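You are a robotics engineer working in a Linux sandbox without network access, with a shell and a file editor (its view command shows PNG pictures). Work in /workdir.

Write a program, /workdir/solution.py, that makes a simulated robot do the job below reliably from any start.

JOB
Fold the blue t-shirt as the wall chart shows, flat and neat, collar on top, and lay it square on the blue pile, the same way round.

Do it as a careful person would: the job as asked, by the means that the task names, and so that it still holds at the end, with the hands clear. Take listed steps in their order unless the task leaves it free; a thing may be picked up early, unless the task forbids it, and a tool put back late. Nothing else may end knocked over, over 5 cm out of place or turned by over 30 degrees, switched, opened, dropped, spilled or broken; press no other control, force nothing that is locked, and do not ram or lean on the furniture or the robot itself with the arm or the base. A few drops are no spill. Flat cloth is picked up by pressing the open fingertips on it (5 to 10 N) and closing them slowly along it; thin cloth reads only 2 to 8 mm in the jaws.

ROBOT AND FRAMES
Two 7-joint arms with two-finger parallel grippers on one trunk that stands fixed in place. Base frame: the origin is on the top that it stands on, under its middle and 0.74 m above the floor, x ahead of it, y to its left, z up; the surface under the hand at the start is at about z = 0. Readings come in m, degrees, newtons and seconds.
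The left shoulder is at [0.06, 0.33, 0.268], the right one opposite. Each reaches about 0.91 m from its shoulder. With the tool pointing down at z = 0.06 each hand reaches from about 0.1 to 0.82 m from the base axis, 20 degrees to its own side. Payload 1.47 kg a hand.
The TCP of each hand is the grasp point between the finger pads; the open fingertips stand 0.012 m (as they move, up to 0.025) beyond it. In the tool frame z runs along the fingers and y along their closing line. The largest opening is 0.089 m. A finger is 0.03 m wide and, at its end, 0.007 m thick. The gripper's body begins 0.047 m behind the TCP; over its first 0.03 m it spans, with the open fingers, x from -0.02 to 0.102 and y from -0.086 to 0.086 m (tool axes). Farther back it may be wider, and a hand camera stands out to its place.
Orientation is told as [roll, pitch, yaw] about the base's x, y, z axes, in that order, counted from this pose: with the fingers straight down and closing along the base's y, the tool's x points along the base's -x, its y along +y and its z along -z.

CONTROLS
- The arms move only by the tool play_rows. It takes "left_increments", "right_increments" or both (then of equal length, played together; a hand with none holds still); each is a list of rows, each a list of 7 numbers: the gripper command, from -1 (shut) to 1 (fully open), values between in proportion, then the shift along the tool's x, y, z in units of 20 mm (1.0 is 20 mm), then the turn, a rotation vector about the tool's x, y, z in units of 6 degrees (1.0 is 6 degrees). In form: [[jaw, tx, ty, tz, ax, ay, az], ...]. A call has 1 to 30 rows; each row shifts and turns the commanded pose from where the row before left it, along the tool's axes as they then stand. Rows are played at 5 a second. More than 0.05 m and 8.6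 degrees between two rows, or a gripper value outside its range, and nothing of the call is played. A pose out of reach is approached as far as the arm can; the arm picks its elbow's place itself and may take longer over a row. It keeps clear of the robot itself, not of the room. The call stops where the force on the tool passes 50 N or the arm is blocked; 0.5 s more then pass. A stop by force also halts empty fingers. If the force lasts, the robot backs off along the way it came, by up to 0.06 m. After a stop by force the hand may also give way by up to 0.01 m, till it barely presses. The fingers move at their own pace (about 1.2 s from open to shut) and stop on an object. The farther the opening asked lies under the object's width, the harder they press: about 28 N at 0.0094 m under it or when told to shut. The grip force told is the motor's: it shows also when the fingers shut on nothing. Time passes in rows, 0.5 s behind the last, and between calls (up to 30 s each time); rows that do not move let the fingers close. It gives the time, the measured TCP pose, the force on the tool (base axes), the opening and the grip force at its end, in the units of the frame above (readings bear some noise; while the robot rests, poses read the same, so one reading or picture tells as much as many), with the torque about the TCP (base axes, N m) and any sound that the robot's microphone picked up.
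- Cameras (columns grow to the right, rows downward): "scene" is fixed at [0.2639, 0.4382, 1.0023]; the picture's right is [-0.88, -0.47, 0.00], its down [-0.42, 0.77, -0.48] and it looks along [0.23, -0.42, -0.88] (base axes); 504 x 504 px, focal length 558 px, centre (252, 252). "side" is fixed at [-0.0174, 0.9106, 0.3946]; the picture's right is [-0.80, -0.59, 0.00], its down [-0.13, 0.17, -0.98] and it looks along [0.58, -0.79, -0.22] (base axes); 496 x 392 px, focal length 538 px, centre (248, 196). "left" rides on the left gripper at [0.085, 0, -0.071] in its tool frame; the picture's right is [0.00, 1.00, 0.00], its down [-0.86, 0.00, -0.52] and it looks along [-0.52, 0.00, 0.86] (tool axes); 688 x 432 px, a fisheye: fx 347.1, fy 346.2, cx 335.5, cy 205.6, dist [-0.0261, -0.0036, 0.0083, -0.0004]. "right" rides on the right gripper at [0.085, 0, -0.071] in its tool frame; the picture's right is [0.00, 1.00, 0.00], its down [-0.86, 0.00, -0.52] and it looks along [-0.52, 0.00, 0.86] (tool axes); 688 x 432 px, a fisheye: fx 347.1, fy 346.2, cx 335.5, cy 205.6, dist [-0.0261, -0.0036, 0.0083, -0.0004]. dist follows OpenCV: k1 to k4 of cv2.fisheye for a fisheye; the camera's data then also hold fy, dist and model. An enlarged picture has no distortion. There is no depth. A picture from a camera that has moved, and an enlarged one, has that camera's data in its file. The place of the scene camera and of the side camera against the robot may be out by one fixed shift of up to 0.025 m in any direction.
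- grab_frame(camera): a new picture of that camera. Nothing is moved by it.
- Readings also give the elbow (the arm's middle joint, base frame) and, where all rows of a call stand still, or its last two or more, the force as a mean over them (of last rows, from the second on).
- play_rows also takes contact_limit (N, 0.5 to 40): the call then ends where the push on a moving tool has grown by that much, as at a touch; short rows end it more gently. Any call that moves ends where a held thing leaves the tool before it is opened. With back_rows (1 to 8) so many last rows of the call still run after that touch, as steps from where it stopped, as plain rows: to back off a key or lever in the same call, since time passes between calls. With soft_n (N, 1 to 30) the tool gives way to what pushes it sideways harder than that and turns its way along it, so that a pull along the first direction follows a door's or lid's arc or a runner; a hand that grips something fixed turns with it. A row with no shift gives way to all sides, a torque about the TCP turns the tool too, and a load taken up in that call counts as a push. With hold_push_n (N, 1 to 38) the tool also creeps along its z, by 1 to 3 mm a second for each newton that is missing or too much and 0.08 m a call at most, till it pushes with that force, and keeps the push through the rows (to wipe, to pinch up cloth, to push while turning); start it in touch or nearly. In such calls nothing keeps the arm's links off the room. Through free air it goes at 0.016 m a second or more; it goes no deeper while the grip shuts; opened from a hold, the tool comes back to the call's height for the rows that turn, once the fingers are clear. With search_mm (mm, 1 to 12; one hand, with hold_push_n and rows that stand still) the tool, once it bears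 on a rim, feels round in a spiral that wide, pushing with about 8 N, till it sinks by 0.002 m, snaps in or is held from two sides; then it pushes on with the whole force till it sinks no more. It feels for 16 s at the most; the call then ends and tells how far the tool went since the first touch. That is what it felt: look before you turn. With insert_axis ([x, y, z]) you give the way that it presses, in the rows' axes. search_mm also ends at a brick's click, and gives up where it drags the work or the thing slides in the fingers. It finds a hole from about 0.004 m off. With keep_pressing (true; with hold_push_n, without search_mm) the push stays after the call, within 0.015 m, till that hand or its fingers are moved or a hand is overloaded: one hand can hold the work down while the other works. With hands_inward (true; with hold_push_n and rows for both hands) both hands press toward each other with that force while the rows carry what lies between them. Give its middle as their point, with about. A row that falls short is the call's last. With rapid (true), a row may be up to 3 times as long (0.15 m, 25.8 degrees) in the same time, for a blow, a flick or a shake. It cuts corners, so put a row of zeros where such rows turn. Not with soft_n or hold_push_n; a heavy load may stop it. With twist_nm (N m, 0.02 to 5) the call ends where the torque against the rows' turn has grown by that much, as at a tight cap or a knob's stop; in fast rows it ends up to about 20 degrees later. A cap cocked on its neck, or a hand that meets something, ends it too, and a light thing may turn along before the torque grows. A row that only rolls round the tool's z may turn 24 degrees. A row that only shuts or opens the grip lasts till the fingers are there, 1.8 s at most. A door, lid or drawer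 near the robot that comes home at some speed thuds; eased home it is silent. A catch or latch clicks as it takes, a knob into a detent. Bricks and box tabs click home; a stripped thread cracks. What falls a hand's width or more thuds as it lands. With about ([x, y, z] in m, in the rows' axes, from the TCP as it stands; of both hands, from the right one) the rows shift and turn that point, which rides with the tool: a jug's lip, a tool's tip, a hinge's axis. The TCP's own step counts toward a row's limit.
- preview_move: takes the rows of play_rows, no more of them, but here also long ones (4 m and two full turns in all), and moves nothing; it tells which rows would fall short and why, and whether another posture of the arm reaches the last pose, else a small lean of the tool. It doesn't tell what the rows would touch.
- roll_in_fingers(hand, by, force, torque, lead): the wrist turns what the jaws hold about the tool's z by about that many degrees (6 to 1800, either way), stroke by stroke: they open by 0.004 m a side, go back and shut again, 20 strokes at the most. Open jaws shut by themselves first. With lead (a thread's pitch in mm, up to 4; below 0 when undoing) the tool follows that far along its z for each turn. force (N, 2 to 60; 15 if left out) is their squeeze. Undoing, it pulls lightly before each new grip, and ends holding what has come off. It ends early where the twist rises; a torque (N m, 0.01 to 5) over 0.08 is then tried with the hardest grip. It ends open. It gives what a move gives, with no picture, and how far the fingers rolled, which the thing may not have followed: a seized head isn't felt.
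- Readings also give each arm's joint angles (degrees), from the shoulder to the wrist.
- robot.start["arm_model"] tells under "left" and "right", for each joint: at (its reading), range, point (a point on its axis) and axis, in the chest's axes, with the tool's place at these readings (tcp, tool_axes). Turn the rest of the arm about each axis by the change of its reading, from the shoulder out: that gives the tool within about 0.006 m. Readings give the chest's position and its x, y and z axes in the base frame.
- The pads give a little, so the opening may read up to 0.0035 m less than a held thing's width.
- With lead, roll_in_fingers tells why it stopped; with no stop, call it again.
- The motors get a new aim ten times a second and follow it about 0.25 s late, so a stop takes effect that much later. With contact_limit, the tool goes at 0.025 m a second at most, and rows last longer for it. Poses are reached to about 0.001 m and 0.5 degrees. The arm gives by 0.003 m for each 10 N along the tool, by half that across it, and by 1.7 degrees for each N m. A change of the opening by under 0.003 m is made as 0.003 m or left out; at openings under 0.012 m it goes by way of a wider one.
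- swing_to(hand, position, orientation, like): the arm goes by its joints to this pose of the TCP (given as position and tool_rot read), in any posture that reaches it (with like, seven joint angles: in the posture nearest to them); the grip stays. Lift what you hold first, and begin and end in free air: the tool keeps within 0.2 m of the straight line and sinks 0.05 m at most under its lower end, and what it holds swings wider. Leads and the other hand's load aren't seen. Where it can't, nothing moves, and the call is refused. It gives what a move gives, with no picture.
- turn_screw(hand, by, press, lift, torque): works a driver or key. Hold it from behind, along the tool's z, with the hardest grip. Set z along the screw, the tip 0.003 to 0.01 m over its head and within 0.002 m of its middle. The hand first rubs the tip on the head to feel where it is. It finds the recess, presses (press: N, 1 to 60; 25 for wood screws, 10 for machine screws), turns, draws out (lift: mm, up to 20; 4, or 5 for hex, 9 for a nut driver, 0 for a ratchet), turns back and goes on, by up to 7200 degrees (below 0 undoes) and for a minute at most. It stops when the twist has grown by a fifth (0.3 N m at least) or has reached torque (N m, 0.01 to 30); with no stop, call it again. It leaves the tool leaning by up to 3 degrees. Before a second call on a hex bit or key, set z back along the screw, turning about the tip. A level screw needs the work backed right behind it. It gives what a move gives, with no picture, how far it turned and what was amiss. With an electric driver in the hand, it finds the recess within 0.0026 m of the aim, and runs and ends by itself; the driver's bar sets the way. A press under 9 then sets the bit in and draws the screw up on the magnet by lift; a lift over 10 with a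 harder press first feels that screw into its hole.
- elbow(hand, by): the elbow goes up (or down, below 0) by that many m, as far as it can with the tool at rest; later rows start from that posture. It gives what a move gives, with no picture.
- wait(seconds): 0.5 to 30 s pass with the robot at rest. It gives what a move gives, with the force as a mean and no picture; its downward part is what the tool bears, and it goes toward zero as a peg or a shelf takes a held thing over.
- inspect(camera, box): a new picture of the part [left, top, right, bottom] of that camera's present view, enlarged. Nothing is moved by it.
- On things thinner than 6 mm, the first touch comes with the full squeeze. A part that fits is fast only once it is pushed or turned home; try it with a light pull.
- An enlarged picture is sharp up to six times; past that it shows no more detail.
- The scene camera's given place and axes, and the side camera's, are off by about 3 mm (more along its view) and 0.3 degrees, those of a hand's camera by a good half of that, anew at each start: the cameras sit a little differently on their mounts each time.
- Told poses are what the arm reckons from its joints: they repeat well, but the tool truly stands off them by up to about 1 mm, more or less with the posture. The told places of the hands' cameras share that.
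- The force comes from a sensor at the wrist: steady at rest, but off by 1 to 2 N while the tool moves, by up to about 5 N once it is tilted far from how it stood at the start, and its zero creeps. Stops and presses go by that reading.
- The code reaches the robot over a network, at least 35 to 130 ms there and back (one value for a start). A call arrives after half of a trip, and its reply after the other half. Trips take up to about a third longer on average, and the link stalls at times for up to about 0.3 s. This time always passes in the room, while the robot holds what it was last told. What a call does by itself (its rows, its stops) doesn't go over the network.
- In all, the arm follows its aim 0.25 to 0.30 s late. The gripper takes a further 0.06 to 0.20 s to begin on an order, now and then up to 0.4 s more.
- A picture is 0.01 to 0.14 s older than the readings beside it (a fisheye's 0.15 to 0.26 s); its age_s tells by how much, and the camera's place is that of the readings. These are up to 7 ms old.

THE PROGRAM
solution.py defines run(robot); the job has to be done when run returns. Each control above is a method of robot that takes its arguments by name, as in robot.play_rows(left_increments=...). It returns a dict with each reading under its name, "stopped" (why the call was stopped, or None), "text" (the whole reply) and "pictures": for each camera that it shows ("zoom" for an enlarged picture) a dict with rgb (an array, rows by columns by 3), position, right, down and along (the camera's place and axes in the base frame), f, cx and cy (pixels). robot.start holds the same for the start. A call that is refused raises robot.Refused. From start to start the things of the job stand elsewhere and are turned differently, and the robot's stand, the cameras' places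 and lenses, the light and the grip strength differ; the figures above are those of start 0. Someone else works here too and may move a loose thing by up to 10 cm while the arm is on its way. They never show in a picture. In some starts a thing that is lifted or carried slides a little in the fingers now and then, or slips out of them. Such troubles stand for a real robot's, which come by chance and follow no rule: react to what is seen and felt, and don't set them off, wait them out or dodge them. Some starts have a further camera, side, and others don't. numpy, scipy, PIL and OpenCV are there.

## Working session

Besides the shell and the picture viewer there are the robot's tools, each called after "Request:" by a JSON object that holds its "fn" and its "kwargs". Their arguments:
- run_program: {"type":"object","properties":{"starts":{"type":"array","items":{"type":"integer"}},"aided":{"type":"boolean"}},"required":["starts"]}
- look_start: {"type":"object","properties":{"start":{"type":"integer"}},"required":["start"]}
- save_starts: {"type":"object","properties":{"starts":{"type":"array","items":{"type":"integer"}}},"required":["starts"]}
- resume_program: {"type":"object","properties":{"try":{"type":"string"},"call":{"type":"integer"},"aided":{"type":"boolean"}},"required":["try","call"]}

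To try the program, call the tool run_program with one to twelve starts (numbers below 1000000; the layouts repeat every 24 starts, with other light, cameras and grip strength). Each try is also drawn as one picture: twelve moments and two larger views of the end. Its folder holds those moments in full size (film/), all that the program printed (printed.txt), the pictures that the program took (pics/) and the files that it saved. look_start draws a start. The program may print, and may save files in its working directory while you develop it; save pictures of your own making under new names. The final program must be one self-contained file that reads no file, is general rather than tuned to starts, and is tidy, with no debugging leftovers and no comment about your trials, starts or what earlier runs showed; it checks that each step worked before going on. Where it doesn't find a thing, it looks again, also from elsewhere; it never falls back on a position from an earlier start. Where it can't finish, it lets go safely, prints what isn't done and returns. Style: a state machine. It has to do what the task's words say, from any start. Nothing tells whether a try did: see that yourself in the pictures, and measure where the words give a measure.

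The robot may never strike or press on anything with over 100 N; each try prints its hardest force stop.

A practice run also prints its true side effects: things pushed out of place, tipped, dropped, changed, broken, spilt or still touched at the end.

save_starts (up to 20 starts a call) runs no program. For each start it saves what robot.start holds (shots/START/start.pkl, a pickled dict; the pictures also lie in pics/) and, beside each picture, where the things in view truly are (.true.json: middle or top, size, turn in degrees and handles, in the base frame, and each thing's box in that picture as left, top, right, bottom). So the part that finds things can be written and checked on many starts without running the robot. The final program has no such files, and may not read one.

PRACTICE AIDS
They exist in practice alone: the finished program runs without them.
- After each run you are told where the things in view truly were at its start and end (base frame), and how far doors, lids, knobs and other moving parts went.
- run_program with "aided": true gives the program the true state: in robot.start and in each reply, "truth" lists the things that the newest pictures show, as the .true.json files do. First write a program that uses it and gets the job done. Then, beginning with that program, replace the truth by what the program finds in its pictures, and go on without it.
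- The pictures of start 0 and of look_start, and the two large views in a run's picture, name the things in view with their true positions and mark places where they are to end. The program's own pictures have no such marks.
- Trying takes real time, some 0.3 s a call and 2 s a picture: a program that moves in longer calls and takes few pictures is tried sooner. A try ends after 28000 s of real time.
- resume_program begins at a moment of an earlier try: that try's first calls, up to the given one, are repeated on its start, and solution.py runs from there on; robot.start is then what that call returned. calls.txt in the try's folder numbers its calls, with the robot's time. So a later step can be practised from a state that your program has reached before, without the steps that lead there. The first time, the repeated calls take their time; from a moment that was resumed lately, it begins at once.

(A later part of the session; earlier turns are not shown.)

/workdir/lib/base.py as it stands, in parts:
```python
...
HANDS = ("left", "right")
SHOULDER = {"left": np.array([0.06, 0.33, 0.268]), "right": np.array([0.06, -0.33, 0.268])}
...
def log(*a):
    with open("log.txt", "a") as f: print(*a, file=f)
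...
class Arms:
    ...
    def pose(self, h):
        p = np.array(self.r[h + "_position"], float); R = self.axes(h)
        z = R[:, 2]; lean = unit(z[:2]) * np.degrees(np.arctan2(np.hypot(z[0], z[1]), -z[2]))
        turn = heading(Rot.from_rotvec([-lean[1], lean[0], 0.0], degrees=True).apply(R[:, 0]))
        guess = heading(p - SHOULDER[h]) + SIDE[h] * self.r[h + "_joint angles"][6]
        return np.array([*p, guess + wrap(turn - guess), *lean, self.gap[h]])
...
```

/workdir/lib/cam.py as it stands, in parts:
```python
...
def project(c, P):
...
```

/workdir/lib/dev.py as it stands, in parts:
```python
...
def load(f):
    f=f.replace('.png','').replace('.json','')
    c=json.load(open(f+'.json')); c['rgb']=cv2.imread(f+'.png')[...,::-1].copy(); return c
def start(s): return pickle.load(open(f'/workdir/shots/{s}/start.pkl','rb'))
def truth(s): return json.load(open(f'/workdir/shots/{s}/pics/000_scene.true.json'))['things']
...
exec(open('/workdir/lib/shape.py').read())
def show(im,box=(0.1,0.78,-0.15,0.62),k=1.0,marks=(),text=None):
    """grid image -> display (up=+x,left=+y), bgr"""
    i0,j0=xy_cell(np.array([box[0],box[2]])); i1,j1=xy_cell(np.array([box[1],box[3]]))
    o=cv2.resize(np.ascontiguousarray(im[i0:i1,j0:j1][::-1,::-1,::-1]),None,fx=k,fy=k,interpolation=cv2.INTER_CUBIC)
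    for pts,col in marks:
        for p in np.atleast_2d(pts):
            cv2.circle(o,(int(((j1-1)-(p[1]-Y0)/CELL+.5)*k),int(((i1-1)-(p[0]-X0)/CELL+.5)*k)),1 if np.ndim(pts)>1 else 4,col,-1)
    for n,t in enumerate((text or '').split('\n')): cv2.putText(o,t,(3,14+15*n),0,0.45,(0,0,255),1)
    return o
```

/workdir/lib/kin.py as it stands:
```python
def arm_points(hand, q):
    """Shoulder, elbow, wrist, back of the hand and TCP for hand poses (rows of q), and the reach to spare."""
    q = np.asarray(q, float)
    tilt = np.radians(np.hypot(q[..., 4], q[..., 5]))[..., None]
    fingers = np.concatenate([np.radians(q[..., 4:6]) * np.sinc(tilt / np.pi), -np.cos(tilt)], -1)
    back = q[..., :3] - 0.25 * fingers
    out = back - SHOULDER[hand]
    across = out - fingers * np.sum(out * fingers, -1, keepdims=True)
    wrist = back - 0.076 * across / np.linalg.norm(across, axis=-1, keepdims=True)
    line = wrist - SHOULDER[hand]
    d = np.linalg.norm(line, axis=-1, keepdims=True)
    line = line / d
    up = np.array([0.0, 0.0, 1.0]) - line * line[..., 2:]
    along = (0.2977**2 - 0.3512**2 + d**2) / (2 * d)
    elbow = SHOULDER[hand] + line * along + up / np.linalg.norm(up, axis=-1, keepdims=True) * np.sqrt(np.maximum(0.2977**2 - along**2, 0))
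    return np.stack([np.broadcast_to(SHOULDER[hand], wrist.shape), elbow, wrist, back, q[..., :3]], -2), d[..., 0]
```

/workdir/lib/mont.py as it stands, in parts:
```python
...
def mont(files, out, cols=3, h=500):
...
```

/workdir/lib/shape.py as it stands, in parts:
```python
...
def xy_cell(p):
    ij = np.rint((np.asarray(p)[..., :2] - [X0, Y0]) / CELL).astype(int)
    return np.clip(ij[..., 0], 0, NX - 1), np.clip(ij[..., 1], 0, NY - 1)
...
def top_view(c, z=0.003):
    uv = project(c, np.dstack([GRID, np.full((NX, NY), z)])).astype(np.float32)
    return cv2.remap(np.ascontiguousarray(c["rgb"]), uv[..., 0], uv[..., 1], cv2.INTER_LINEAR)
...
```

```bash
cd /workdir; grep -h -E "over|press|shut" runs/005_start{0,6,9}/log.txt runs/006_start{3,5,7,9,12,13}/log.txt runs/004_start0/log.txt | cut -c1-150 | head -48; grep -n "hold_push" runs/006_start3/calls.txt | cut -c1-300
```

```text
#24 [85s t=36.7] press  | l [0.285 0.175 0.032] [69  0  0] F[-0.3, -0.3, 2.4] w40.0 | r [ 0.35  -0.251  0.4  ] [-90   0   0] F[-0.3, 0.0, -0.1] w88.8
#25 [144s t=40.1] shut  | l [0.286 0.174 0.029] [69  0  0] F[1.3, -0.5, 8.1] w3.1 | r [ 0.35  -0.251  0.4  ] [-90   0   0] F[-0.1, -0.2, -0.1] w88.8
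#8 [47s t=12.1] press  | l [0.363 0.232 0.032] [87  0  0] F[-0.5, -0.1, 2.2] w60.0 | r [ 0.35  -0.249  0.401] [-90   0   0] F[0.0, 0.0, 0.0] w88.8
#9 [133s t=16.7] shut  | l [0.365 0.232 0.032] [87  0  0] F[-0.3, 0.5, 6.6] w4.0 | r [ 0.35  -0.249  0.401] [-90   0   0] F[0.1, 0.1, 0.0] w88.8
#8 [55s t=12.1] press  | l [ 0.451 -0.006  0.034] [24  0  0] F[-0.1, 0.1, 5.0] w40.7 | r [ 0.349 -0.251  0.399] [-90   0   0] F[-0.2, -0.3, 0.4] w88.8
#9 [112s t=14.8] shut  | l [ 0.451 -0.006  0.034] [24  1  0] F[-0.1, 1.3, 6.3] w6.3 | r [ 0.349 -0.251  0.399] [-90   0   0] F[-0.2, -0.4, 0.6] w88.8
#4 [21s t=10.9] over  | l [0.328 0.161 0.034] [-92   0   0] F[0.3, 0.3, 0.4] w40.3 | r [ 0.36  -0.221  0.251] [-90   0  60] F[-0.1, 0.0, 0.2] w89.0
#5 [34s t=11.9] press  | l [0.329 0.161 0.028] [-92   0   0] F[-0.4, 0.1, 1.9] w40.3 | r [ 0.36  -0.221  0.251] [-90   0  60] F[-0.1, 0.1, -0.1] w89.0
#6 [85s t=15.0] shut  | l [0.331 0.16  0.028] [-92   0   0] F[-0.2, 0.7, 10.1] w2.6 | r [ 0.36  -0.221  0.251] [-90   0  60] F[-0.1, 0.0, 0.0] w89.0
#13 [260s t=28.0] shut  | l [0.361 0.101 0.576] [-92   0   0] F[-0.3, 0.2, -0.7] w2.6 | r [0.395 0.086 0.136] [-90   0  60] F[0.0, 0.1, -0.1] w3.5
#4 [18s t=9.7] over  | l [0.342 0.121 0.033] [48  0  0] F[-0.1, -0.3, 0.0] w40.0 | r [ 0.36 -0.22  0.25] [-90   0  59] F[0.1, -0.1, 0.3] w88.8
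#5 [29s t=10.7] press  | l [0.342 0.12  0.028] [48  0  0] F[-0.3, 0.3, 1.3] w40.0 | r [ 0.36 -0.22  0.25] [-90   0  59] F[0.0, 0.0, 0.3] w88.8
#6 [149s t=17.9] shut  | l [0.345 0.119 0.028] [48  1  0] F[0.7, -1.5, 7.0] w2.8 | r [ 0.36 -0.22  0.25] [-90   0  59] F[0.0, -0.1, 0.3] w88.8
#13 [292s t=27.8] shut  | l [0.362 0.097 0.576] [48  0  0] F[-0.1, 0.0, -0.5] w2.8 | r [0.41  0.278 0.117] [-90   0  60] F[0.0, 0.1, 0.3] w0.0
#4 [18s t=10.0] over  | l [0.357 0.141 0.033] [31  0  0] F[0.0, -0.3, 0.0] w39.9 | r [ 0.36  -0.22   0.251] [-90   0  60] F[-0.1, -0.1, -0.2] w88.9
#5 [30s t=11.0] press  | l [0.357 0.141 0.028] [31  0  0] F[-0.3, -0.1, 1.3] w39.9 | r [ 0.36  -0.22   0.251] [-90   0  60] F[-0.1, -0.2, -0.2] w88.9
#6 [149s t=18.5] shut  | l [0.358 0.14  0.028] [31  0  0] F[0.1, -0.2, 6.7] w3.0 | r [ 0.36  -0.22   0.251] [-90   0  60] F[-0.1, -0.1, -0.2] w88.9
#13 [323s t=29.4] shut  | l [0.361 0.1   0.576] [31  0  0] F[-0.1, 0.3, -1.5] w2.7 | r [0.333 0.266 0.092] [-90   0  60] F[0.1, -0.2, 0.4] w0.0
#4 [22s t=13.2] over  | l [0.322 0.134 0.033] [-125    0    0] F[0.1, -0.5, 0.3] w40.3 | r [ 0.36  -0.22   0.251] [-90   0  60] F[0.6, -0.4, 0.2] w88.
#5 [36s t=14.2] press  | l [0.322 0.134 0.029] [-125    0    0] F[0.2, -0.1, 1.1] w40.3 | r [ 0.36  -0.22   0.251] [-90   0  60] F[0.6, -0.4, 0.3] w88
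#6 [148s t=21.5] shut  | l [0.323 0.133 0.028] [-125    0    0] F[0.2, 0.1, 7.1] w3.0 | r [ 0.36  -0.22   0.251] [-90   0  60] F[0.5, -0.4, 0.2] w88.8
#13 [349s t=35.9] shut  | l [0.36  0.098 0.578] [-125    0    0] F[0.6, 0.1, -0.3] w2.2 | r [0.379 0.25  0.12 ] [-90   0  60] F[0.5, -0.5, 0.4] w0.7
#4 [21s t=11.5] over  | l [0.294 0.123 0.033] [-121    0    0] F[-0.2, -0.7, 0.0] w40.3 | r [ 0.36  -0.219  0.25 ] [-90   0  60] F[0.5, 2.0, -3.4] w88
#5 [33s t=12.5] press  | l [0.294 0.123 0.028] [-121    0    0] F[-0.1, -0.2, 1.3] w40.3 | r [ 0.36  -0.219  0.25 ] [-90   0  60] F[0.4, 1.9, -3.3] w8
#6 [167s t=20.2] shut  | l [0.295 0.122 0.028] [-121    0    0] F[0.3, -0.5, 7.2] w2.9 | r [ 0.36  -0.219  0.25 ] [-90   0  60] F[0.3, 2.0, -3.2] w88.
#13 [323s t=31.0] shut  | l [0.359 0.1   0.577] [-120    0    0] F[0.1, 0.0, -0.4] w2.9 | r [0.391 0.3   0.115] [-90   0  60] F[0.5, 2.0, -3.5] w0.0
#4 [21s t=10.3] over  | l [ 0.369 -0.053  0.034] [-23   0   0] F[0.4, 0.1, 1.1] w40.0 | r [ 0.359 -0.22   0.25 ] [-90   0  60] F[0.2, 0.1, 0.5] w88.8
#5 [36s t=11.2] press  | l [ 0.369 -0.053  0.029] [-23   0   0] F[-1.0, 0.3, 3.6] w40.0 | r [ 0.359 -0.22   0.25 ] [-90   0  60] F[0.2, 0.3, 0.6] w88.
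#6 [96s t=14.4] shut  | l [ 0.371 -0.054  0.03 ] [-23   0   0] F[0.3, 0.1, 7.2] w3.5 | r [ 0.359 -0.22   0.25 ] [-90   0  60] F[0.0, 0.2, 0.3] w88.8
#13 [270s t=26.1] shut  | l [0.361 0.097 0.577] [-23   0   0] F[0.2, -0.1, -0.5] w3.2 | r [0.36  0.158 0.166] [-90   0  60] F[-0.1, 0.4, 0.4] w3.5grep: runs/004_start0/log.txt: No such file or directory
```

```bash
cd /workdir
cat > t.py <<'E'
from lib.dev import *
ims=[]
for s in [0,1,8,11]:
    c=load(f'runs/007_start{s}/pics/008_left'); im=c['rgb'][...,::-1].copy()
    cv2.polylines(im,[np.array([(0,0),(687,0),(687,250),(449,250),(449,390),(222,390),(222,250),(0,250)])],True,(0,0,255),1)
    ims.append(im)
mont(ims,'v/a.png',2,432)
for s in [0,1,2,4,6,8,11,16,19,20,21,22]:
  for n in ('005_left','006_right','008_left'):
    c=load(f'runs/007_start{s}/pics/{n}'); t=top_view(c)
    def col(x,y):
        i,j=xy_cell(np.array([x,y])); v=t[i-4:i+5,j-4:j+5].reshape(-1,3).mean(0); return v.round().astype(int)
    if n!='008_left': print(s,n[4],c['cx'],c['cy'],c['f'],'table',col(0.45,0.32) if s not in(1,2,16,6,8,20) else col(0.42,0.08), 'wall',col(0.79,0.2) if s not in (1,2,16,11) else col(0.58,0.25))
E
python3 t.py
```

```text
0 l 335.5 205.6 347.1 table [178 176 151] wall [158 167 165]
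0 r 335.5 205.6 347.1 table [157 151 130] wall [158 164 164]
1 l 335.5 205.6 347.1 table [161 136 100] wall [151 139 127]
1 r 335.5 205.6 347.1 table [163 135  98] wall [164 151 141]
2 l 335.5 205.6 347.1 table [142 124  97] wall [143 139 138]
2 r 335.5 205.6 347.1 table [150 133 104] wall [152 149 147]
4 l 335.5 205.6 347.1 table [190 173 148] wall [104  99  96]
4 r 335.5 205.6 347.1 table [198 179 153] wall [137 128 123]
6 l 335.5 205.6 347.1 table [172 157 135] wall [151 153 160]
6 r 335.5 205.6 347.1 table [169 152 128] wall [177 175 179]
8 l 335.5 205.6 347.1 table [180 161 122] wall [134 132 125]
8 r 335.5 205.6 347.1 table [191 178 141] wall [198 200 197]
11 l 335.5 205.6 347.1 table [160 142 115] wall [177 173 174]
11 r 335.5 205.6 347.1 table [164 150 122] wall [184 185 189]
16 l 335.5 205.6 347.1 table [149 139 111] wall [144 147 146]
16 r 335.5 205.6 347.1 table [163 147 112] wall [171 169 166]
19 l 335.5 205.6 347.1 table [174 157 121] wall [89 87 84]
19 r 335.5 205.6 347.1 table [191 168 128] wall [195 188 180]
20 l 335.5 205.6 347.1 table [184 169 139] wall [122 121 119]
20 r 335.5 205.6 347.1 table [208 187 154] wall [233 228 228]
21 l 335.5 205.6 347.1 table [171 153 127] wall [129 123 118]
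21 r 335.5 205.6 347.1 table [159 147 122] wall [142 139 133]
22 l 335.5 205.6 347.1 table [166 153 129] wall [116 113 110]
22 r 335.5 205.6 347.1 table [192 184 155] wall [147 147 138]
```

View /workdir/v/a.png

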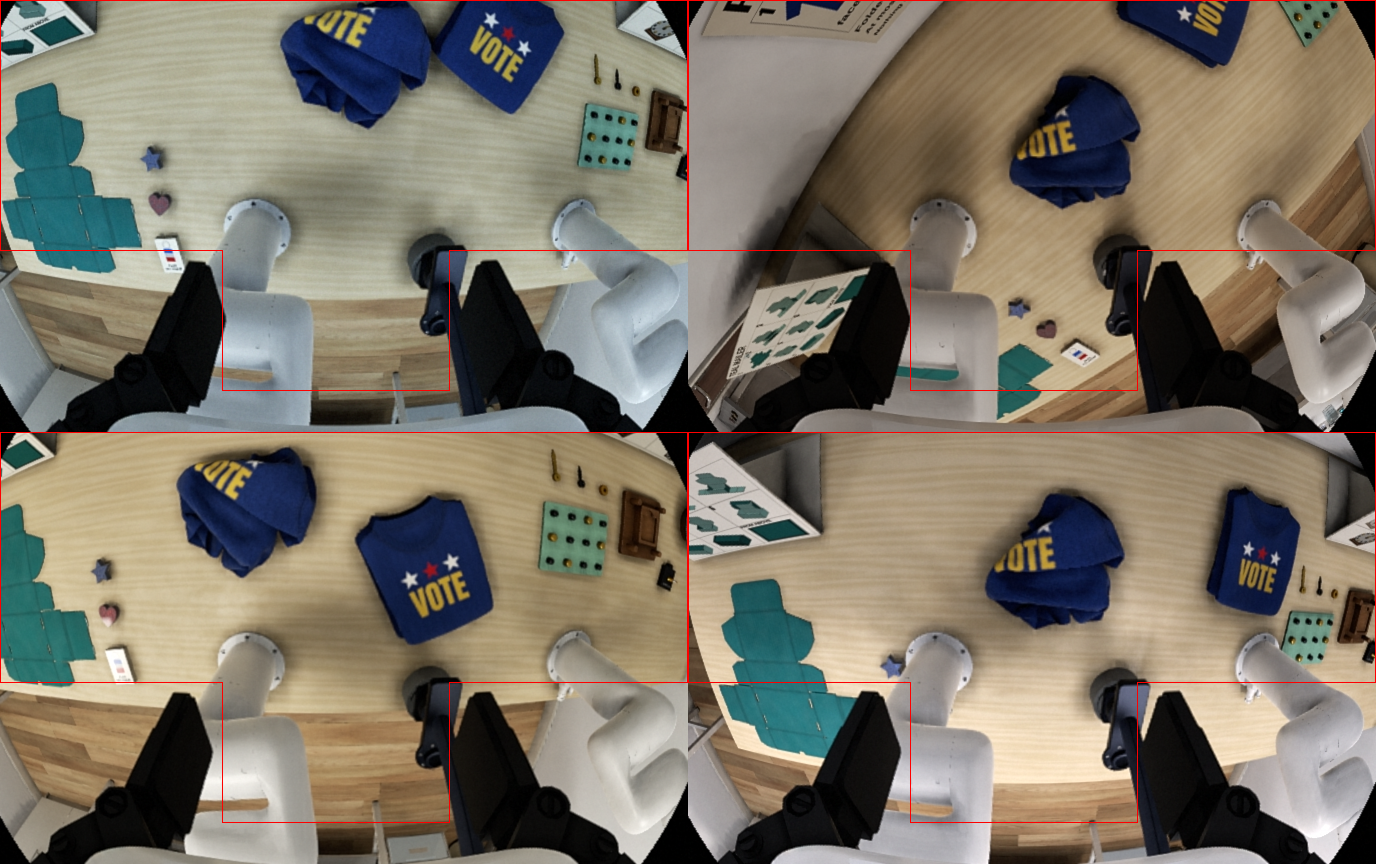

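```bash
cd /workdir; cat > lib/see.py <<'E'
from scipy import ndimage
CELL = 0.002
ORIGIN = np.array([0.0, -0.55])
CELLS = (430, 650)
GRID = np.moveaxis(np.mgrid[:CELLS[0], :CELLS[1]], 0, -1) * CELL + ORIGIN
FINGER_ROW = 246


def cell(p):
    ij = np.rint((np.asarray(p)[..., :2] - ORIGIN) / CELL).astype(int)
    return np.clip(ij[..., 0], 0, CELLS[0] - 1), np.clip(ij[..., 1], 0, CELLS[1] - 1)


def turned(pts, deg):
    c, s = np.cos(np.radians(deg)), np.sin(np.radians(deg))
    pts = np.asarray(pts, float)
    return np.stack([pts[..., 0] * c - pts[..., 1] * s, pts[..., 0] * s + pts[..., 1] * c], -1)


def placed(pts, pose):
    """Points of a frame (x, y, heading) in the base frame."""
    return turned(pts, pose[2]) + np.asarray(pose[:2])


def local(pts, pose):
    return turned(np.asarray(pts) - np.asarray(pose[:2]), -pose[2])


def distance_to(mask):
    return cv2.distanceTransform((~mask).astype(np.uint8), cv2.DIST_L2, 5) * CELL


def grown(mask, by):
    return distance_to(mask) <= by


def shrunk(mask, by):
    return distance_to(~mask) > by


def pieces(mask):
    """The connected parts of a mask, largest first."""
    _, labels, stats, _ = cv2.connectedComponentsWithStats(mask.astype(np.uint8))
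    return [labels == k + 1 for k in np.argsort(-stats[1:, 4])[:12]]


def area(mask):
    return float(mask.sum()) * CELL**2


class View:
    """Hand camera pictures laid on a level plane and sorted by colour."""

    def __init__(self, pictures, z=0.003):
        self.pictures = pictures
        self.rgb = np.zeros((*CELLS, 3), np.float32)
        best = np.zeros(CELLS)
        for c in pictures:
            uv = project(c, np.dstack([GRID, np.full(CELLS, z)])).astype(np.float32)
            room = np.minimum(np.minimum(uv[..., 1] - 2, FINGER_ROW - uv[..., 1]), np.minimum(uv[..., 0], c["rgb"].shape[1] - uv[..., 0]) - 2)
            top = cv2.remap(np.ascontiguousarray(c["rgb"]), uv[..., 0], uv[..., 1], cv2.INTER_LINEAR)
            self.rgb[room > best] = top[room > best]
            best = np.maximum(best, room)
        self.seen = best > 0
        r, g, b = np.moveaxis(cv2.GaussianBlur(self.rgb, (0, 0), 0.6), -1, 0)
        self.navy = (b > 1.35 * g + 2) & (b > 1.6 * r + 2)
        body = cv2.morphologyEx(self.navy.astype(np.uint8), cv2.MORPH_CLOSE, np.ones((3, 3))) > 0
        near = grown(shrunk(body, 0.006), 0.04)
        gold = (r > 2.0 * b + 10) & (g > 1.6 * b + 10) & near
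        self.cloth = ndimage.binary_opening(ndimage.binary_fill_holes(ndimage.binary_closing(body | gold)))
        self.gold = gold & self.cloth
        self.red = (r > 1.7 * g + 15) & self.cloth
        self.ink = self.cloth & ~body

    def bare(self):
        """Where the bare table top shows."""
        r, g, b = np.moveaxis(np.log(cv2.GaussianBlur(self.rgb, (0, 0), 1.5) + 4), -1, 0)
        warm, green = r - b, g - (r + b) / 2
        ring = self.seen & grown(self.cloth, 0.07) & ~grown(self.cloth, 0.02) & (GRID[..., 0] > 0.12)
        warm, green, light = (v - np.median(v[ring]) for v in (warm, green, g))
        return self.seen & (warm > -0.11) & (warm < 0.28) & (np.abs(green) < 0.07) & (light > -1.1)


class Room:
    """Distances to the tall things round the work (wall, stands, arm bases) and to all loose things."""

    def __init__(self, view, blue):
        floor = view.bare() | grown(blue, 0.014)
        floor = cv2.morphologyEx(floor.astype(np.uint8), cv2.MORPH_CLOSE, np.ones((2, 2))) > 0
        floor = pieces(shrunk(floor, 0.004))[0]
        taken = ~grown(floor, 0.004)
        taken = grown(shrunk(taken, 0.003), 0.003)
        tall = GRID[..., 0] < 0.03
        for piece in pieces(taken):
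            if area(piece) > 0.03:
                tall |= piece
        for shoulder in SHOULDER.values():
            tall |= np.linalg.norm(GRID - shoulder[:2], axis=-1) < BASE_RADIUS
        self.from_tall = distance_to(tall) - distance_to(~tall)
        self.from_any = distance_to(taken | tall) - distance_to(~(taken | tall))
BASE_RADIUS = 0.066
E
sed -i 's#exec(open(./workdir/lib/shape.py.).read())#exec(open("/workdir/lib/see.py").read())#' lib/dev.py
python3 - <<'E'
s=open('/workdir/lib/dev.py').read()
s=s[:s.index('def show(')]+'''def show(im,box=(0.0,0.85,-0.5,0.7),k=1.0,marks=(),text=None):
    """grid image -> display (up=+x,left=+y), bgr"""
    i0,j0=cell(np.array([box[0],box[2]])); i1,j1=cell(np.array([box[1],box[3]]))
    o=cv2.resize(np.ascontiguousarray(np.clip(im,0,255).astype(np.uint8)[i0:i1,j0:j1][::-1,::-1,::-1]),None,fx=k,fy=k,interpolation=cv2.INTER_CUBIC if k>=1 else cv2.INTER_AREA)
    for pts,col in marks:
        for p in np.atleast_2d(pts):
            cv2.circle(o,(int(((j1-1)-(p[1]-ORIGIN[1])/CELL+.5)*k),int(((i1-1)-(p[0]-ORIGIN[0])/CELL+.5)*k)),(0 if k<1.2 else 1) if np.ndim(pts)>1 else 3,col,-1)
    for n,t in enumerate((text or '').split('\\n')): cv2.putText(o,t,(3,14+15*n),0,0.45,(0,0,255),1)
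    return o
SURVEYS=[0,1,2,4,6,8,11,16,19,20,21,22]
def survey(s): return [load(f'/workdir/runs/007_start{s}/pics/{n}') for n in ('005_left','008_left','006_right','009_right')]
'''
open('/workdir/lib/dev.py','w').write(s)
E
cat > t.py <<'E'
from lib.dev import *
ims=[]
for s in SURVEYS:
    t=time.time(); v=View(survey(s)[:2]); blue=np.any([p for p in pieces(v.cloth) if area(p)>0.01],0); R=Room(v,blue)
    im=v.rgb.copy(); im[R.from_any<=0]=im[R.from_any<=0]*.5+[0,120,0]; im[R.from_tall<=0]=im[R.from_tall<=0]*.5+[120,0,0]; im[v.gold]=(255,0,255)
    ims.append(show(im,k=0.75,text=str(s)))
print(time.time()-t)
mont(ims,'v/a.png',4,ims[0].shape[0])
E
python3 t.py
```

```text
0.1104574203491211
```

View /workdir/v/a.png

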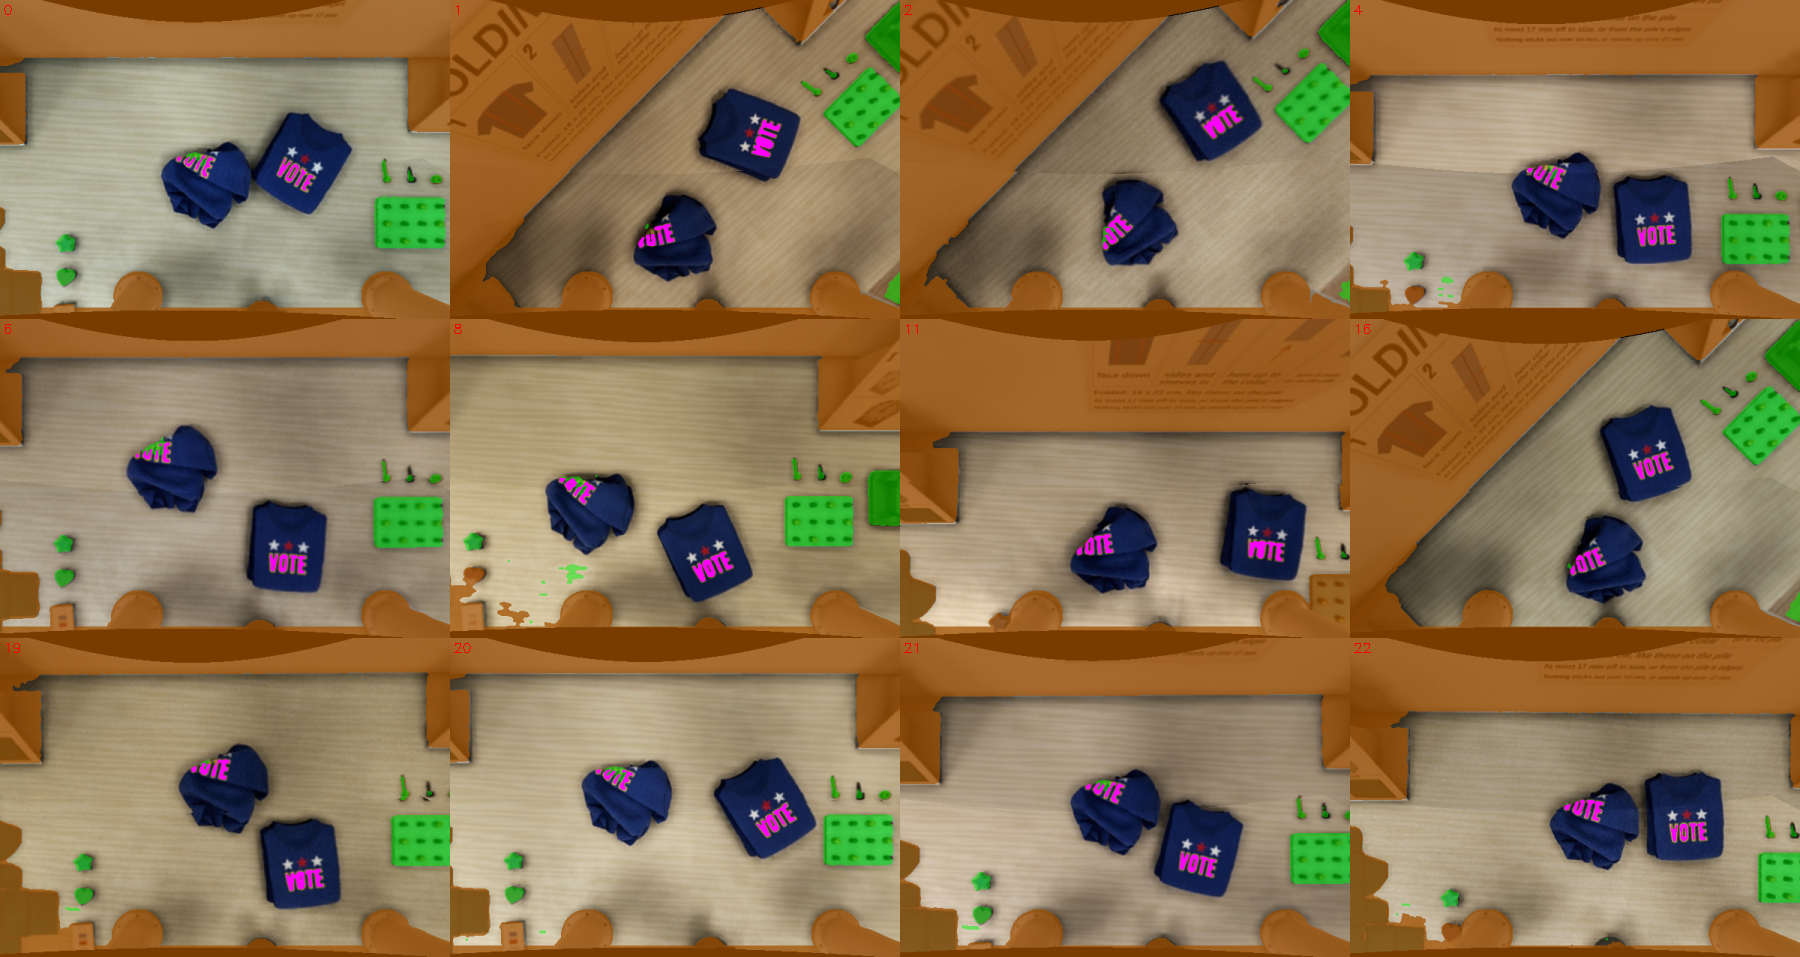

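```bash
cd /workdir; python3 - <<'E'
s=open('lib/see.py').read()
a=s.index('        r, g, b = np.moveaxis(cv2.GaussianBlur(self.rgb, (0, 0), 0.6)')
b=s.index('class Room:')
s=s[:a]+'''        r, g, b = np.moveaxis(cv2.GaussianBlur(self.rgb, (0, 0), 0.6), -1, 0)
        navy = cv2.morphologyEx(((b > 1.35 * g + 2) & (b > 1.6 * r + 2)).astype(np.uint8), cv2.MORPH_CLOSE, np.ones((3, 3))) > 0
        core = shrunk(navy, 0.006)
        around = distance_to(core)
        warm, green, light = np.log((r + 4) / (b + 4)), np.log((g + 4) / np.sqrt((r + 4) * (b + 4))), np.log(g + 4)
        ring = self.seen & (around > 0.025) & (around < 0.08) & (GRID[..., 0] > 0.12)
        warm, green, light = (v - np.median(v[ring if ring.any() else self.seen]) for v in (warm, green, light))
        gold = (warm > 0.33) & (green > 0.06) & (light > -0.9) & (around < 0.045)
        self.cloth = ndimage.binary_opening(ndimage.binary_fill_holes(ndimage.binary_closing(navy | gold, iterations=2)))
        self.gold = gold & self.cloth
        self.red = (r > 1.7 * g + 15) & self.cloth
        self.ink = self.cloth & ~navy & shrunk(self.cloth, 0.005) | self.gold
        warm, green = (cv2.GaussianBlur(v, (0, 0), 1.3) for v in (warm, green))
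        glare = np.clip((self.rgb[..., 0] - 190) / 400, 0, None)
        self.bare = self.seen & (warm > -0.11 - glare) & (warm < 0.28) & (np.abs(green) < 0.07) & (light > -1.1)


'''+s[b:]
s=s.replace('view.bare()','view.bare').replace('''        for shoulder in SHOULDER.values():
            tall |= np.linalg.norm(GRID - shoulder[:2], axis=-1) < BASE_RADIUS
''','''        for foot in (SHOULDER["left"][:2], SHOULDER["right"][:2], np.zeros(2)):
            tall |= np.linalg.norm(GRID - foot, axis=-1) < BASE_RADIUS
''')
open('lib/see.py','w').write(s)
E
cat > lib/shirt.py <<'E'
LENGTH = 0.45
BODY = 0.157
FOLDED = np.array([0.225, 0.185])
FLIP = np.array([1, -1])
HEM, ARMPIT, CUFF, SLEEVE, SEAM = np.array([(0, BODY), (LENGTH - 0.185, BODY), (LENGTH - 0.2, 0.191), (LENGTH - 0.121, 0.247), (LENGTH - 0.049, 0.135)])
HALF = np.array([(0, 0), HEM, (0.10, BODY), ARMPIT, CUFF, SLEEVE, (LENGTH - 0.085, 0.196), SEAM, (LENGTH - 0.005, 0.064), (LENGTH, 0.055), (LENGTH - 0.010, 0.03), (LENGTH - 0.013, 0)])
WHOLE = np.vstack([HALF * FLIP, HALF[-2::-1]])
PARTS = {"hem": np.vstack([HALF[2::-1], HALF[1:3] * FLIP]),
         "collar": np.vstack([HALF[6:] * FLIP, HALF[-2:5:-1]]),
         "one sleeve": np.vstack([HALF[3:] * FLIP, HALF[-2:-4:-1]]),
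         "other sleeve": np.vstack([HALF[-3:] * FLIP, HALF[-2:2:-1]])}


def resample(pts, step, closed=False):
    pts = np.vstack([pts, pts[:1]]) if closed else np.asarray(pts)
    s = np.r_[0, np.cumsum(np.linalg.norm(np.diff(pts, axis=0), axis=1))]
    t = np.linspace(0, s[-1], int(s[-1] / step) + 1, endpoint=not closed)
    return np.stack([np.interp(t, s, pts[:, k]) for k in (0, 1)], -1)


def normals(pts, span, closed=False):
    """Outward normals of a rim that runs anticlockwise."""
    i = np.arange(len(pts))
    d = pts[(i + span) % len(pts)] - pts[i - span] if closed else pts[np.minimum(i + span, len(pts) - 1)] - pts[np.maximum(i - span, 0)]
    return turned(d / (np.linalg.norm(d, axis=1, keepdims=True) + 1e-12), -90)


def filled(polygon):
    mask = np.zeros(CELLS, np.uint8)
    cv2.fillPoly(mask, [np.rint((np.asarray(polygon) - ORIGIN) / CELL).astype(np.int32)[:, ::-1]], 1)
    return mask > 0


def rectangle(size):
    return np.array([(-1, -1), (1, -1), (1, 1), (-1, 1)]) * np.asarray(size) / 2


class Outline:
    """The rim of a patch of cloth, and fits of the shirt's pattern to it."""

    def __init__(self, mask):
        self.mask = mask
        rim = max(cv2.findContours(mask.astype(np.uint8), cv2.RETR_EXTERNAL, cv2.CHAIN_APPROX_NONE)[0], key=len)[:, 0, ::-1]
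        rim = ndimage.gaussian_filter1d(rim * CELL + ORIGIN, 1.0, axis=0, mode="wrap")
        if np.sum(rim[:, 0] * np.roll(rim[:, 1], -1) - rim[:, 1] * np.roll(rim[:, 0], -1)) < 0:
            rim = rim[::-1]
        self.pts = resample(rim, CELL, closed=True)
        self.normal = normals(self.pts, 4, closed=True)
        self.pts += self.normal * CELL / 2
        index = np.full(CELLS, -1)
        index[cell(self.pts)] = np.arange(len(self.pts))
        self.nearest = index[tuple(ndimage.distance_transform_edt(index < 0, return_distances=False, return_indices=True))]
        self.area = area(mask)
        self.middle = GRID[mask].mean(0)

    def gaps(self, pts, nrm):
        k = self.nearest[cell(pts)]
        return k, np.linalg.norm(self.pts[k] - pts, axis=-1), np.sum(self.normal[k] * nrm, -1)

    def settle(self, line, pose):
        """Slide a pattern line from pose onto the rim: its pose, and the share of it that lies on the rim."""
        pts = resample(line, 0.005)
        nrm = normals(pts, 2)
        pose = np.array(pose, float)
        for reach in (0.02, 0.014, 0.01, 0.007, 0.005, 0.005):
            p, n = placed(pts, pose), turned(nrm, pose[2])
            k, d, agree = self.gaps(p, n)
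            w = (agree > 0.7) / (1 + (d / reach) ** 2) ** 2
            mid = p.mean(0)
            J = np.column_stack([n, np.sum(turned(p - mid, 90) * n, 1)])
            x = np.linalg.solve(J.T @ (J * w[:, None]) + np.diag([0.05, 0.05, 0.0005]), J.T @ (w * np.sum((self.pts[k] - p) * n, 1)))
            pose = np.array([*(mid + turned(pose[:2] - mid, np.degrees(x[2])) + x[:2]), pose[2] + np.degrees(x[2])])
        _, d, agree = self.gaps(placed(pts, pose), turned(nrm, pose[2]))
        return pose, float(np.mean((agree > 0.8) / (1 + (d / 0.005) ** 4)))

    def find(self, line):
        """The best fit of a pattern line anywhere on the rim."""
        pts = resample(line, 0.01)
        nrm = normals(pts, 1)
        p, n = self.pts[::3], self.normal[::3]
        anchors = np.linspace(1, len(pts) - 2, 7).astype(int)
        turn = np.degrees(np.arctan2(n[:, 1], n[:, 0])[:, None] - np.arctan2(nrm[anchors, 1], nrm[anchors, 0])).ravel()
        origin = np.repeat(p, len(anchors), 0) - turned(np.tile(pts[anchors], (len(p), 1)), turn)
        _, d, agree = self.gaps(turned(pts[None], turn[:, None]) + origin[:, None], turned(nrm[None], turn[:, None]))
        score = np.mean((agree > 0.7) / (1 + (d / 0.012) ** 2), 1)
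        return max((self.settle(line, [*origin[i], turn[i]]) for i in np.argsort(-score)[:12]), key=lambda fit: fit[1])
E
cat > lib/kin.py <<'E'
def leaned(v, lean):
    """Vectors of an upright hand, once its fingers lean by lean (degrees toward x and y)."""
    w = np.radians(np.stack([lean[..., 1], -lean[..., 0], np.zeros_like(lean[..., 0])], -1))
    a = np.linalg.norm(w, axis=-1, keepdims=True)
    wv = np.cross(w, v)
    return v + wv * np.sinc(a / np.pi) + np.cross(w, wv) * np.sinc(a / (2 * np.pi)) ** 2 / 2


def length(v):
    return np.linalg.norm(v, axis=-1, keepdims=True)


def wrist_of(hand, p, fingers):
    back = p - 0.25 * fingers
    out = back - SHOULDER[hand]
    across = out - fingers * np.sum(out * fingers, -1, keepdims=True)
    return back - 0.076 * across / (length(across) + 1e-9)


def stretch(hand, p, lean):
    """How far the wrist is from the shoulder."""
    return length(wrist_of(hand, p, leaned(DOWN, lean)) - SHOULDER[hand])[..., 0]


def lean_to_reach(hand, p, lean, way):
    """Add to lean, along the level directions way, as little as brings p within easy reach."""
    lean = np.array(np.broadcast_to(lean, p.shape[:-1] + (2,)), float)
    way = np.broadcast_to(way, lean.shape)
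    out = np.sum(way * (p - SHOULDER[hand])[..., :2], -1, keepdims=True)
    d = stretch(hand, p, lean)
    far, near = d > EASY_REACH[1], d < EASY_REACH[0]
    way = way * np.sign(out) * np.where(far, 2.0, -2.0)[..., None]
    for _ in range(25):
        todo = far | near
        if not todo.any():
            break
        lean[todo] += way[todo]
        d[todo] = stretch(hand, p[todo], lean[todo])
        far, near = far & (d > EASY_REACH[1]), near & (d < EASY_REACH[0])
    return lean


DOWN = np.array([0.0, 0.0, -1.0])
EASY_REACH = (0.18, 0.63)
HAND_BALLS = np.array([(0, 0, 0.01, 0.02), (0, 0.04, -0.07, 0.035), (0, -0.04, -0.07, 0.035), (0.075, 0, -0.075, 0.035), (0, 0, -0.14, 0.045), (0, 0, -0.25, 0.045)])
RADII = np.r_[HAND_BALLS[:, 3], [0.05] * 8]


def balls(hand, q):
    """Middles of the balls (of RADII) that cover a hand at the poses q, then its arm."""
    p, lean = q[..., :3], q[..., 4:6]
    t = np.radians(q[..., 3])
    x, z = leaned(np.stack([np.cos(t), np.sin(t), 0 * t], -1), lean), leaned(DOWN, lean)
    wrist = wrist_of(hand, p, z)
    d = np.maximum(length(wrist - SHOULDER[hand]), 0.06)
    line = (wrist - SHOULDER[hand]) / d
    up = line * line[..., 2:] * -1 - DOWN
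    along = (0.298**2 - 0.351**2 + d**2) / (2 * d)
    elbow = SHOULDER[hand] + line * along + up / (length(up) + 1e-9) * np.sqrt(np.maximum(0.298**2 - along**2, 0))
    y = np.cross(z, x)
    return np.stack([p + a * x + b * y + c * z for a, b, c, _ in HAND_BALLS]
                    + [wrist + (elbow - wrist) * k / 5 for k in range(6)]
                    + [elbow + (SHOULDER[hand] - elbow) * k / 3 for k in (1, 2)], -2)


def hand_path(room, hand, p, line, lean, level, sides=(0, 180)):
    """Poses of a hand through the places p (..., stage, 3), with its x along the headings line, and the room to spare.

    At the stages marked level, both fingertips stay at one height.
    """
    out = (p - SHOULDER[hand])[..., :2]
    bearing = np.degrees(np.arctan2(out[..., 1], out[..., 0]))
    lean = lean_to_reach(hand, p, lean, np.where(np.asarray(level)[:, None], turned([1.0, 0.0], line), out / length(out)))
    d, tilt = stretch(hand, p, lean), length(lean)[..., 0]
    spare = np.minimum(np.minimum(0.645 - d, d - 0.15) * 3, (np.where(level, 40, 70) - tilt) * 0.0015).min(-1)
    best = None
    for side in sides:
        twist = line + side - bearing
        twist = twist - 360 * np.round((twist.max(-1, keepdims=True) + twist.min(-1, keepdims=True)) / 720)
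        q = np.concatenate([p, (twist + bearing)[..., None], lean], -1)
        clear = room.from_tall[cell(balls(hand, q)[..., :7, :])] - RADII[:7]
        score = np.minimum(np.minimum(clear.min((-2, -1)), spare), (170 - np.abs(twist).max(-1)) * 0.002)
        score = np.minimum(score, AMPLE) - np.abs(twist).max(-1) * 1e-5
        if best is None:
            best = q, score
        else:
            best = np.where((score > best[1])[..., None, None], q, best[0]), np.maximum(score, best[1])
    return best


AMPLE = 0.04


def pair_path(room, middle, line, apart, lean, level):
    """Poses of both hands, apart on the heading line from right to left, and the room to spare."""
    half = np.concatenate([turned([1.0, 0.0], line) * np.asarray(apart)[..., None] / 2, np.zeros_like(middle[..., 2:])], -1)
    poses, score = {}, AMPLE
    for hand, sign, outward in (("left", 1, 0), ("right", -1, 180)):
        sides = (outward,) if np.min(apart) < 0.24 else (0, 180)
        poses[hand], spare = hand_path(room, hand, middle + sign * half, line, lean, level, sides)
        score = np.minimum(score, spare)
    return poses, np.minimum(score, arms_apart(poses["left"], poses["right"]).min(-1))


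def arms_apart(left, right):
    a, b = balls("left", left).astype(np.float32), balls("right", right).astype(np.float32)
    return (length(a[..., :, None, :] - b[..., None, :, :])[..., 0] - RADII[:, None] - RADII).min((-2, -1))
E
cat > t.py <<'E'
from lib.dev import *
exec(open('lib/shirt.py').read()); exec(open('lib/kin.py').read())
D=sum([json.load(open(f)) for f in glob.glob('runs/007_*/prev.json')],[])
L=np.array([d['Q']['left'][:6] for d in D]); R_=np.array([d['Q']['right'][:6] for d in D]); cl=arms_apart(L,R_)
ok=np.array(['every' in d['text'] for d in D]); meet=np.array(['other arm' in d['text'] for d in D])
print(np.sort(cl[ok])[:30].round(3), np.sort(cl[meet])[::-1][:14].round(3))
def stage(C,u,z): return np.concatenate([C[:,None,:2]+turned(np.array(u,float)[None],C[:,2:3]),np.broadcast_to(np.array(z,float)[None,:,None],(len(C),len(z),1))],-1)
ims=[]
for s in SURVEYS:
    v=View(survey(s)[:2]); blue=np.any([p for p in pieces(v.cloth) if area(p)>0.01],0); R=Room(v,blue)
    T=[t for t in truth(s) if t['name'].startswith('folded')][0]; pile=filled(placed(rectangle([0.245,0.205]),[*T['centre'][:2],T['yaw']+90]))
    free=np.minimum(R.from_any,distance_to(pile)-distance_to(~pile))
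    t=time.time()
    C=np.stack(np.meshgrid(np.arange(0.2,0.6,0.015),np.arange(-0.2,0.45,0.015),np.arange(70,291,7.5)),-1).reshape(-1,3); C[:,:2]-=turned([LENGTH/2,0],C[:,2])
    rim=resample(WHOLE,0.025); fit=free[cell(C[:,None,:2]+turned(rim[None],C[:,2:3]))].min(1)
    k=np.argsort(-fit)[:3000]; k=k[fit[k]>-0.03]; C=C[k]; fit=fit[k]
    line=C[:,2:3]-90
    _,lay=pair_path(R,stage(C,[(LENGTH+0.03,0),(0.22,0),(0.0,0)],[0.48,0.25,0.03]),line+np.zeros(3),0.28,np.zeros(2),[False]*3)
    _,hem=pair_path(R,stage(C,[(0.01,0),(0.22,0),(LENGTH-0.03,0)],[0.03,0.2,0.03]),line+np.zeros(3),0.14,np.zeros(2),[True,False,True])
    side=AMPLE
    for sg in (1,-1):
        for a in (HEM+[0.02,0],SLEEVE):
            P=stage(C,[a*[1,sg],np.array([a[0],0.18-a[1]])*[1,sg]],[0.03,0.03])
            side=np.minimum(side,np.max([hand_path(R,h,P,C[:,2:3]+np.zeros(2),np.zeros(2),[True,False])[1] for h in HANDS],0))
    sc=np.stack([fit,lay,hem,side],1); b=np.argmax(sc.min(1)+0.05*np.minimum(sc,0.04).sum(1))
    print(s,len(C),C[b],sc[b],'bestfit',fit.max().round(3),'n ok',(sc.min(1)>0.005).sum(),round(time.time()-t,1))
    im=v.rgb.copy(); im[R.from_any<=0]=im[R.from_any<=0]*.5+[0,120,0]; im[R.from_tall<=0]=im[R.from_tall<=0]*.5+[120,0,0]; im[v.gold]=(255,0,255)
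    ims.append(show(im,k=0.75,text=str(s),marks=[(placed(resample(WHOLE,0.002),C[b]),(0,0,255))]))
mont(ims,'v/a.png',4,ims[0].shape[0])
E
python3 t.py
```

```text
[-0.064 -0.037 -0.035 -0.034 -0.033 -0.032 -0.032 -0.028 -0.026 -0.019 -0.018 -0.016 -0.012 -0.011 -0.01  -0.01  -0.005 -0.004 -0.003 -0.002 -0.002 -0.002 -0.001 -0.001  0.002  0.004  0.006  0.007
  0.008  0.013] [ 0.103  0.091  0.029  0.023  0.023  0.008  0.001 -0.003 -0.003 -0.004 -0.013 -0.039 -0.043 -0.061]
0 3000 [  0.6    -0.114 167.5  ] [ 0.007 -0.008  0.005  0.028] bestfit 0.05 n ok 0 0.5
1 1992 [  0.636  -0.157 160.   ] [-0.002  0.025  0.003  0.004] bestfit 0.018 n ok 0 0.3
2 2234 [  0.694  -0.13  175.   ] [-0.007 -0.016 -0.004 -0.009] bestfit 0.013 n ok 0 0.3
4 3000 [  0.605   0.38  182.5  ] [ 0.032 -0.03  -0.027 -0.011] bestfit 0.051 n ok 0 0.5
6 3000 [  0.634   0.305 175.   ] [ 0.006 -0.004 -0.004  0.011] bestfit 0.069 n ok 0 0.5
8 3000 [  0.634   0.365 175.   ] [-0.008 -0.013 -0.017  0.017] bestfit 0.079 n ok 0 0.5
11 2089 [  0.192   0.27  287.5  ] [-0.02  -0.03  -0.049 -0.051] bestfit 0.022 n ok 0 0.3
16 1828 [  0.636  -0.157 160.   ] [-0.004  0.025  0.003  0.006] bestfit 0.036 n ok 0 0.3
19 3000 [  0.649   0.29  175.   ] [-0.002 -0.005 -0.     0.001] bestfit 0.072 n ok 0 0.5
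20 3000 [  0.649   0.305 175.   ] [ 0.017  0.002 -0.002  0.003] bestfit 0.07 n ok 0 0.5
21 3000 [  0.619   0.32  175.   ] [-0.004 -0.014 -0.007 -0.009] bestfit 0.064 n ok 0 0.5
22 3000 [  0.457   0.116 250.   ] [-0.006 -0.017 -0.017 -0.019] bestfit 0.07 n ok 0 0.5
```

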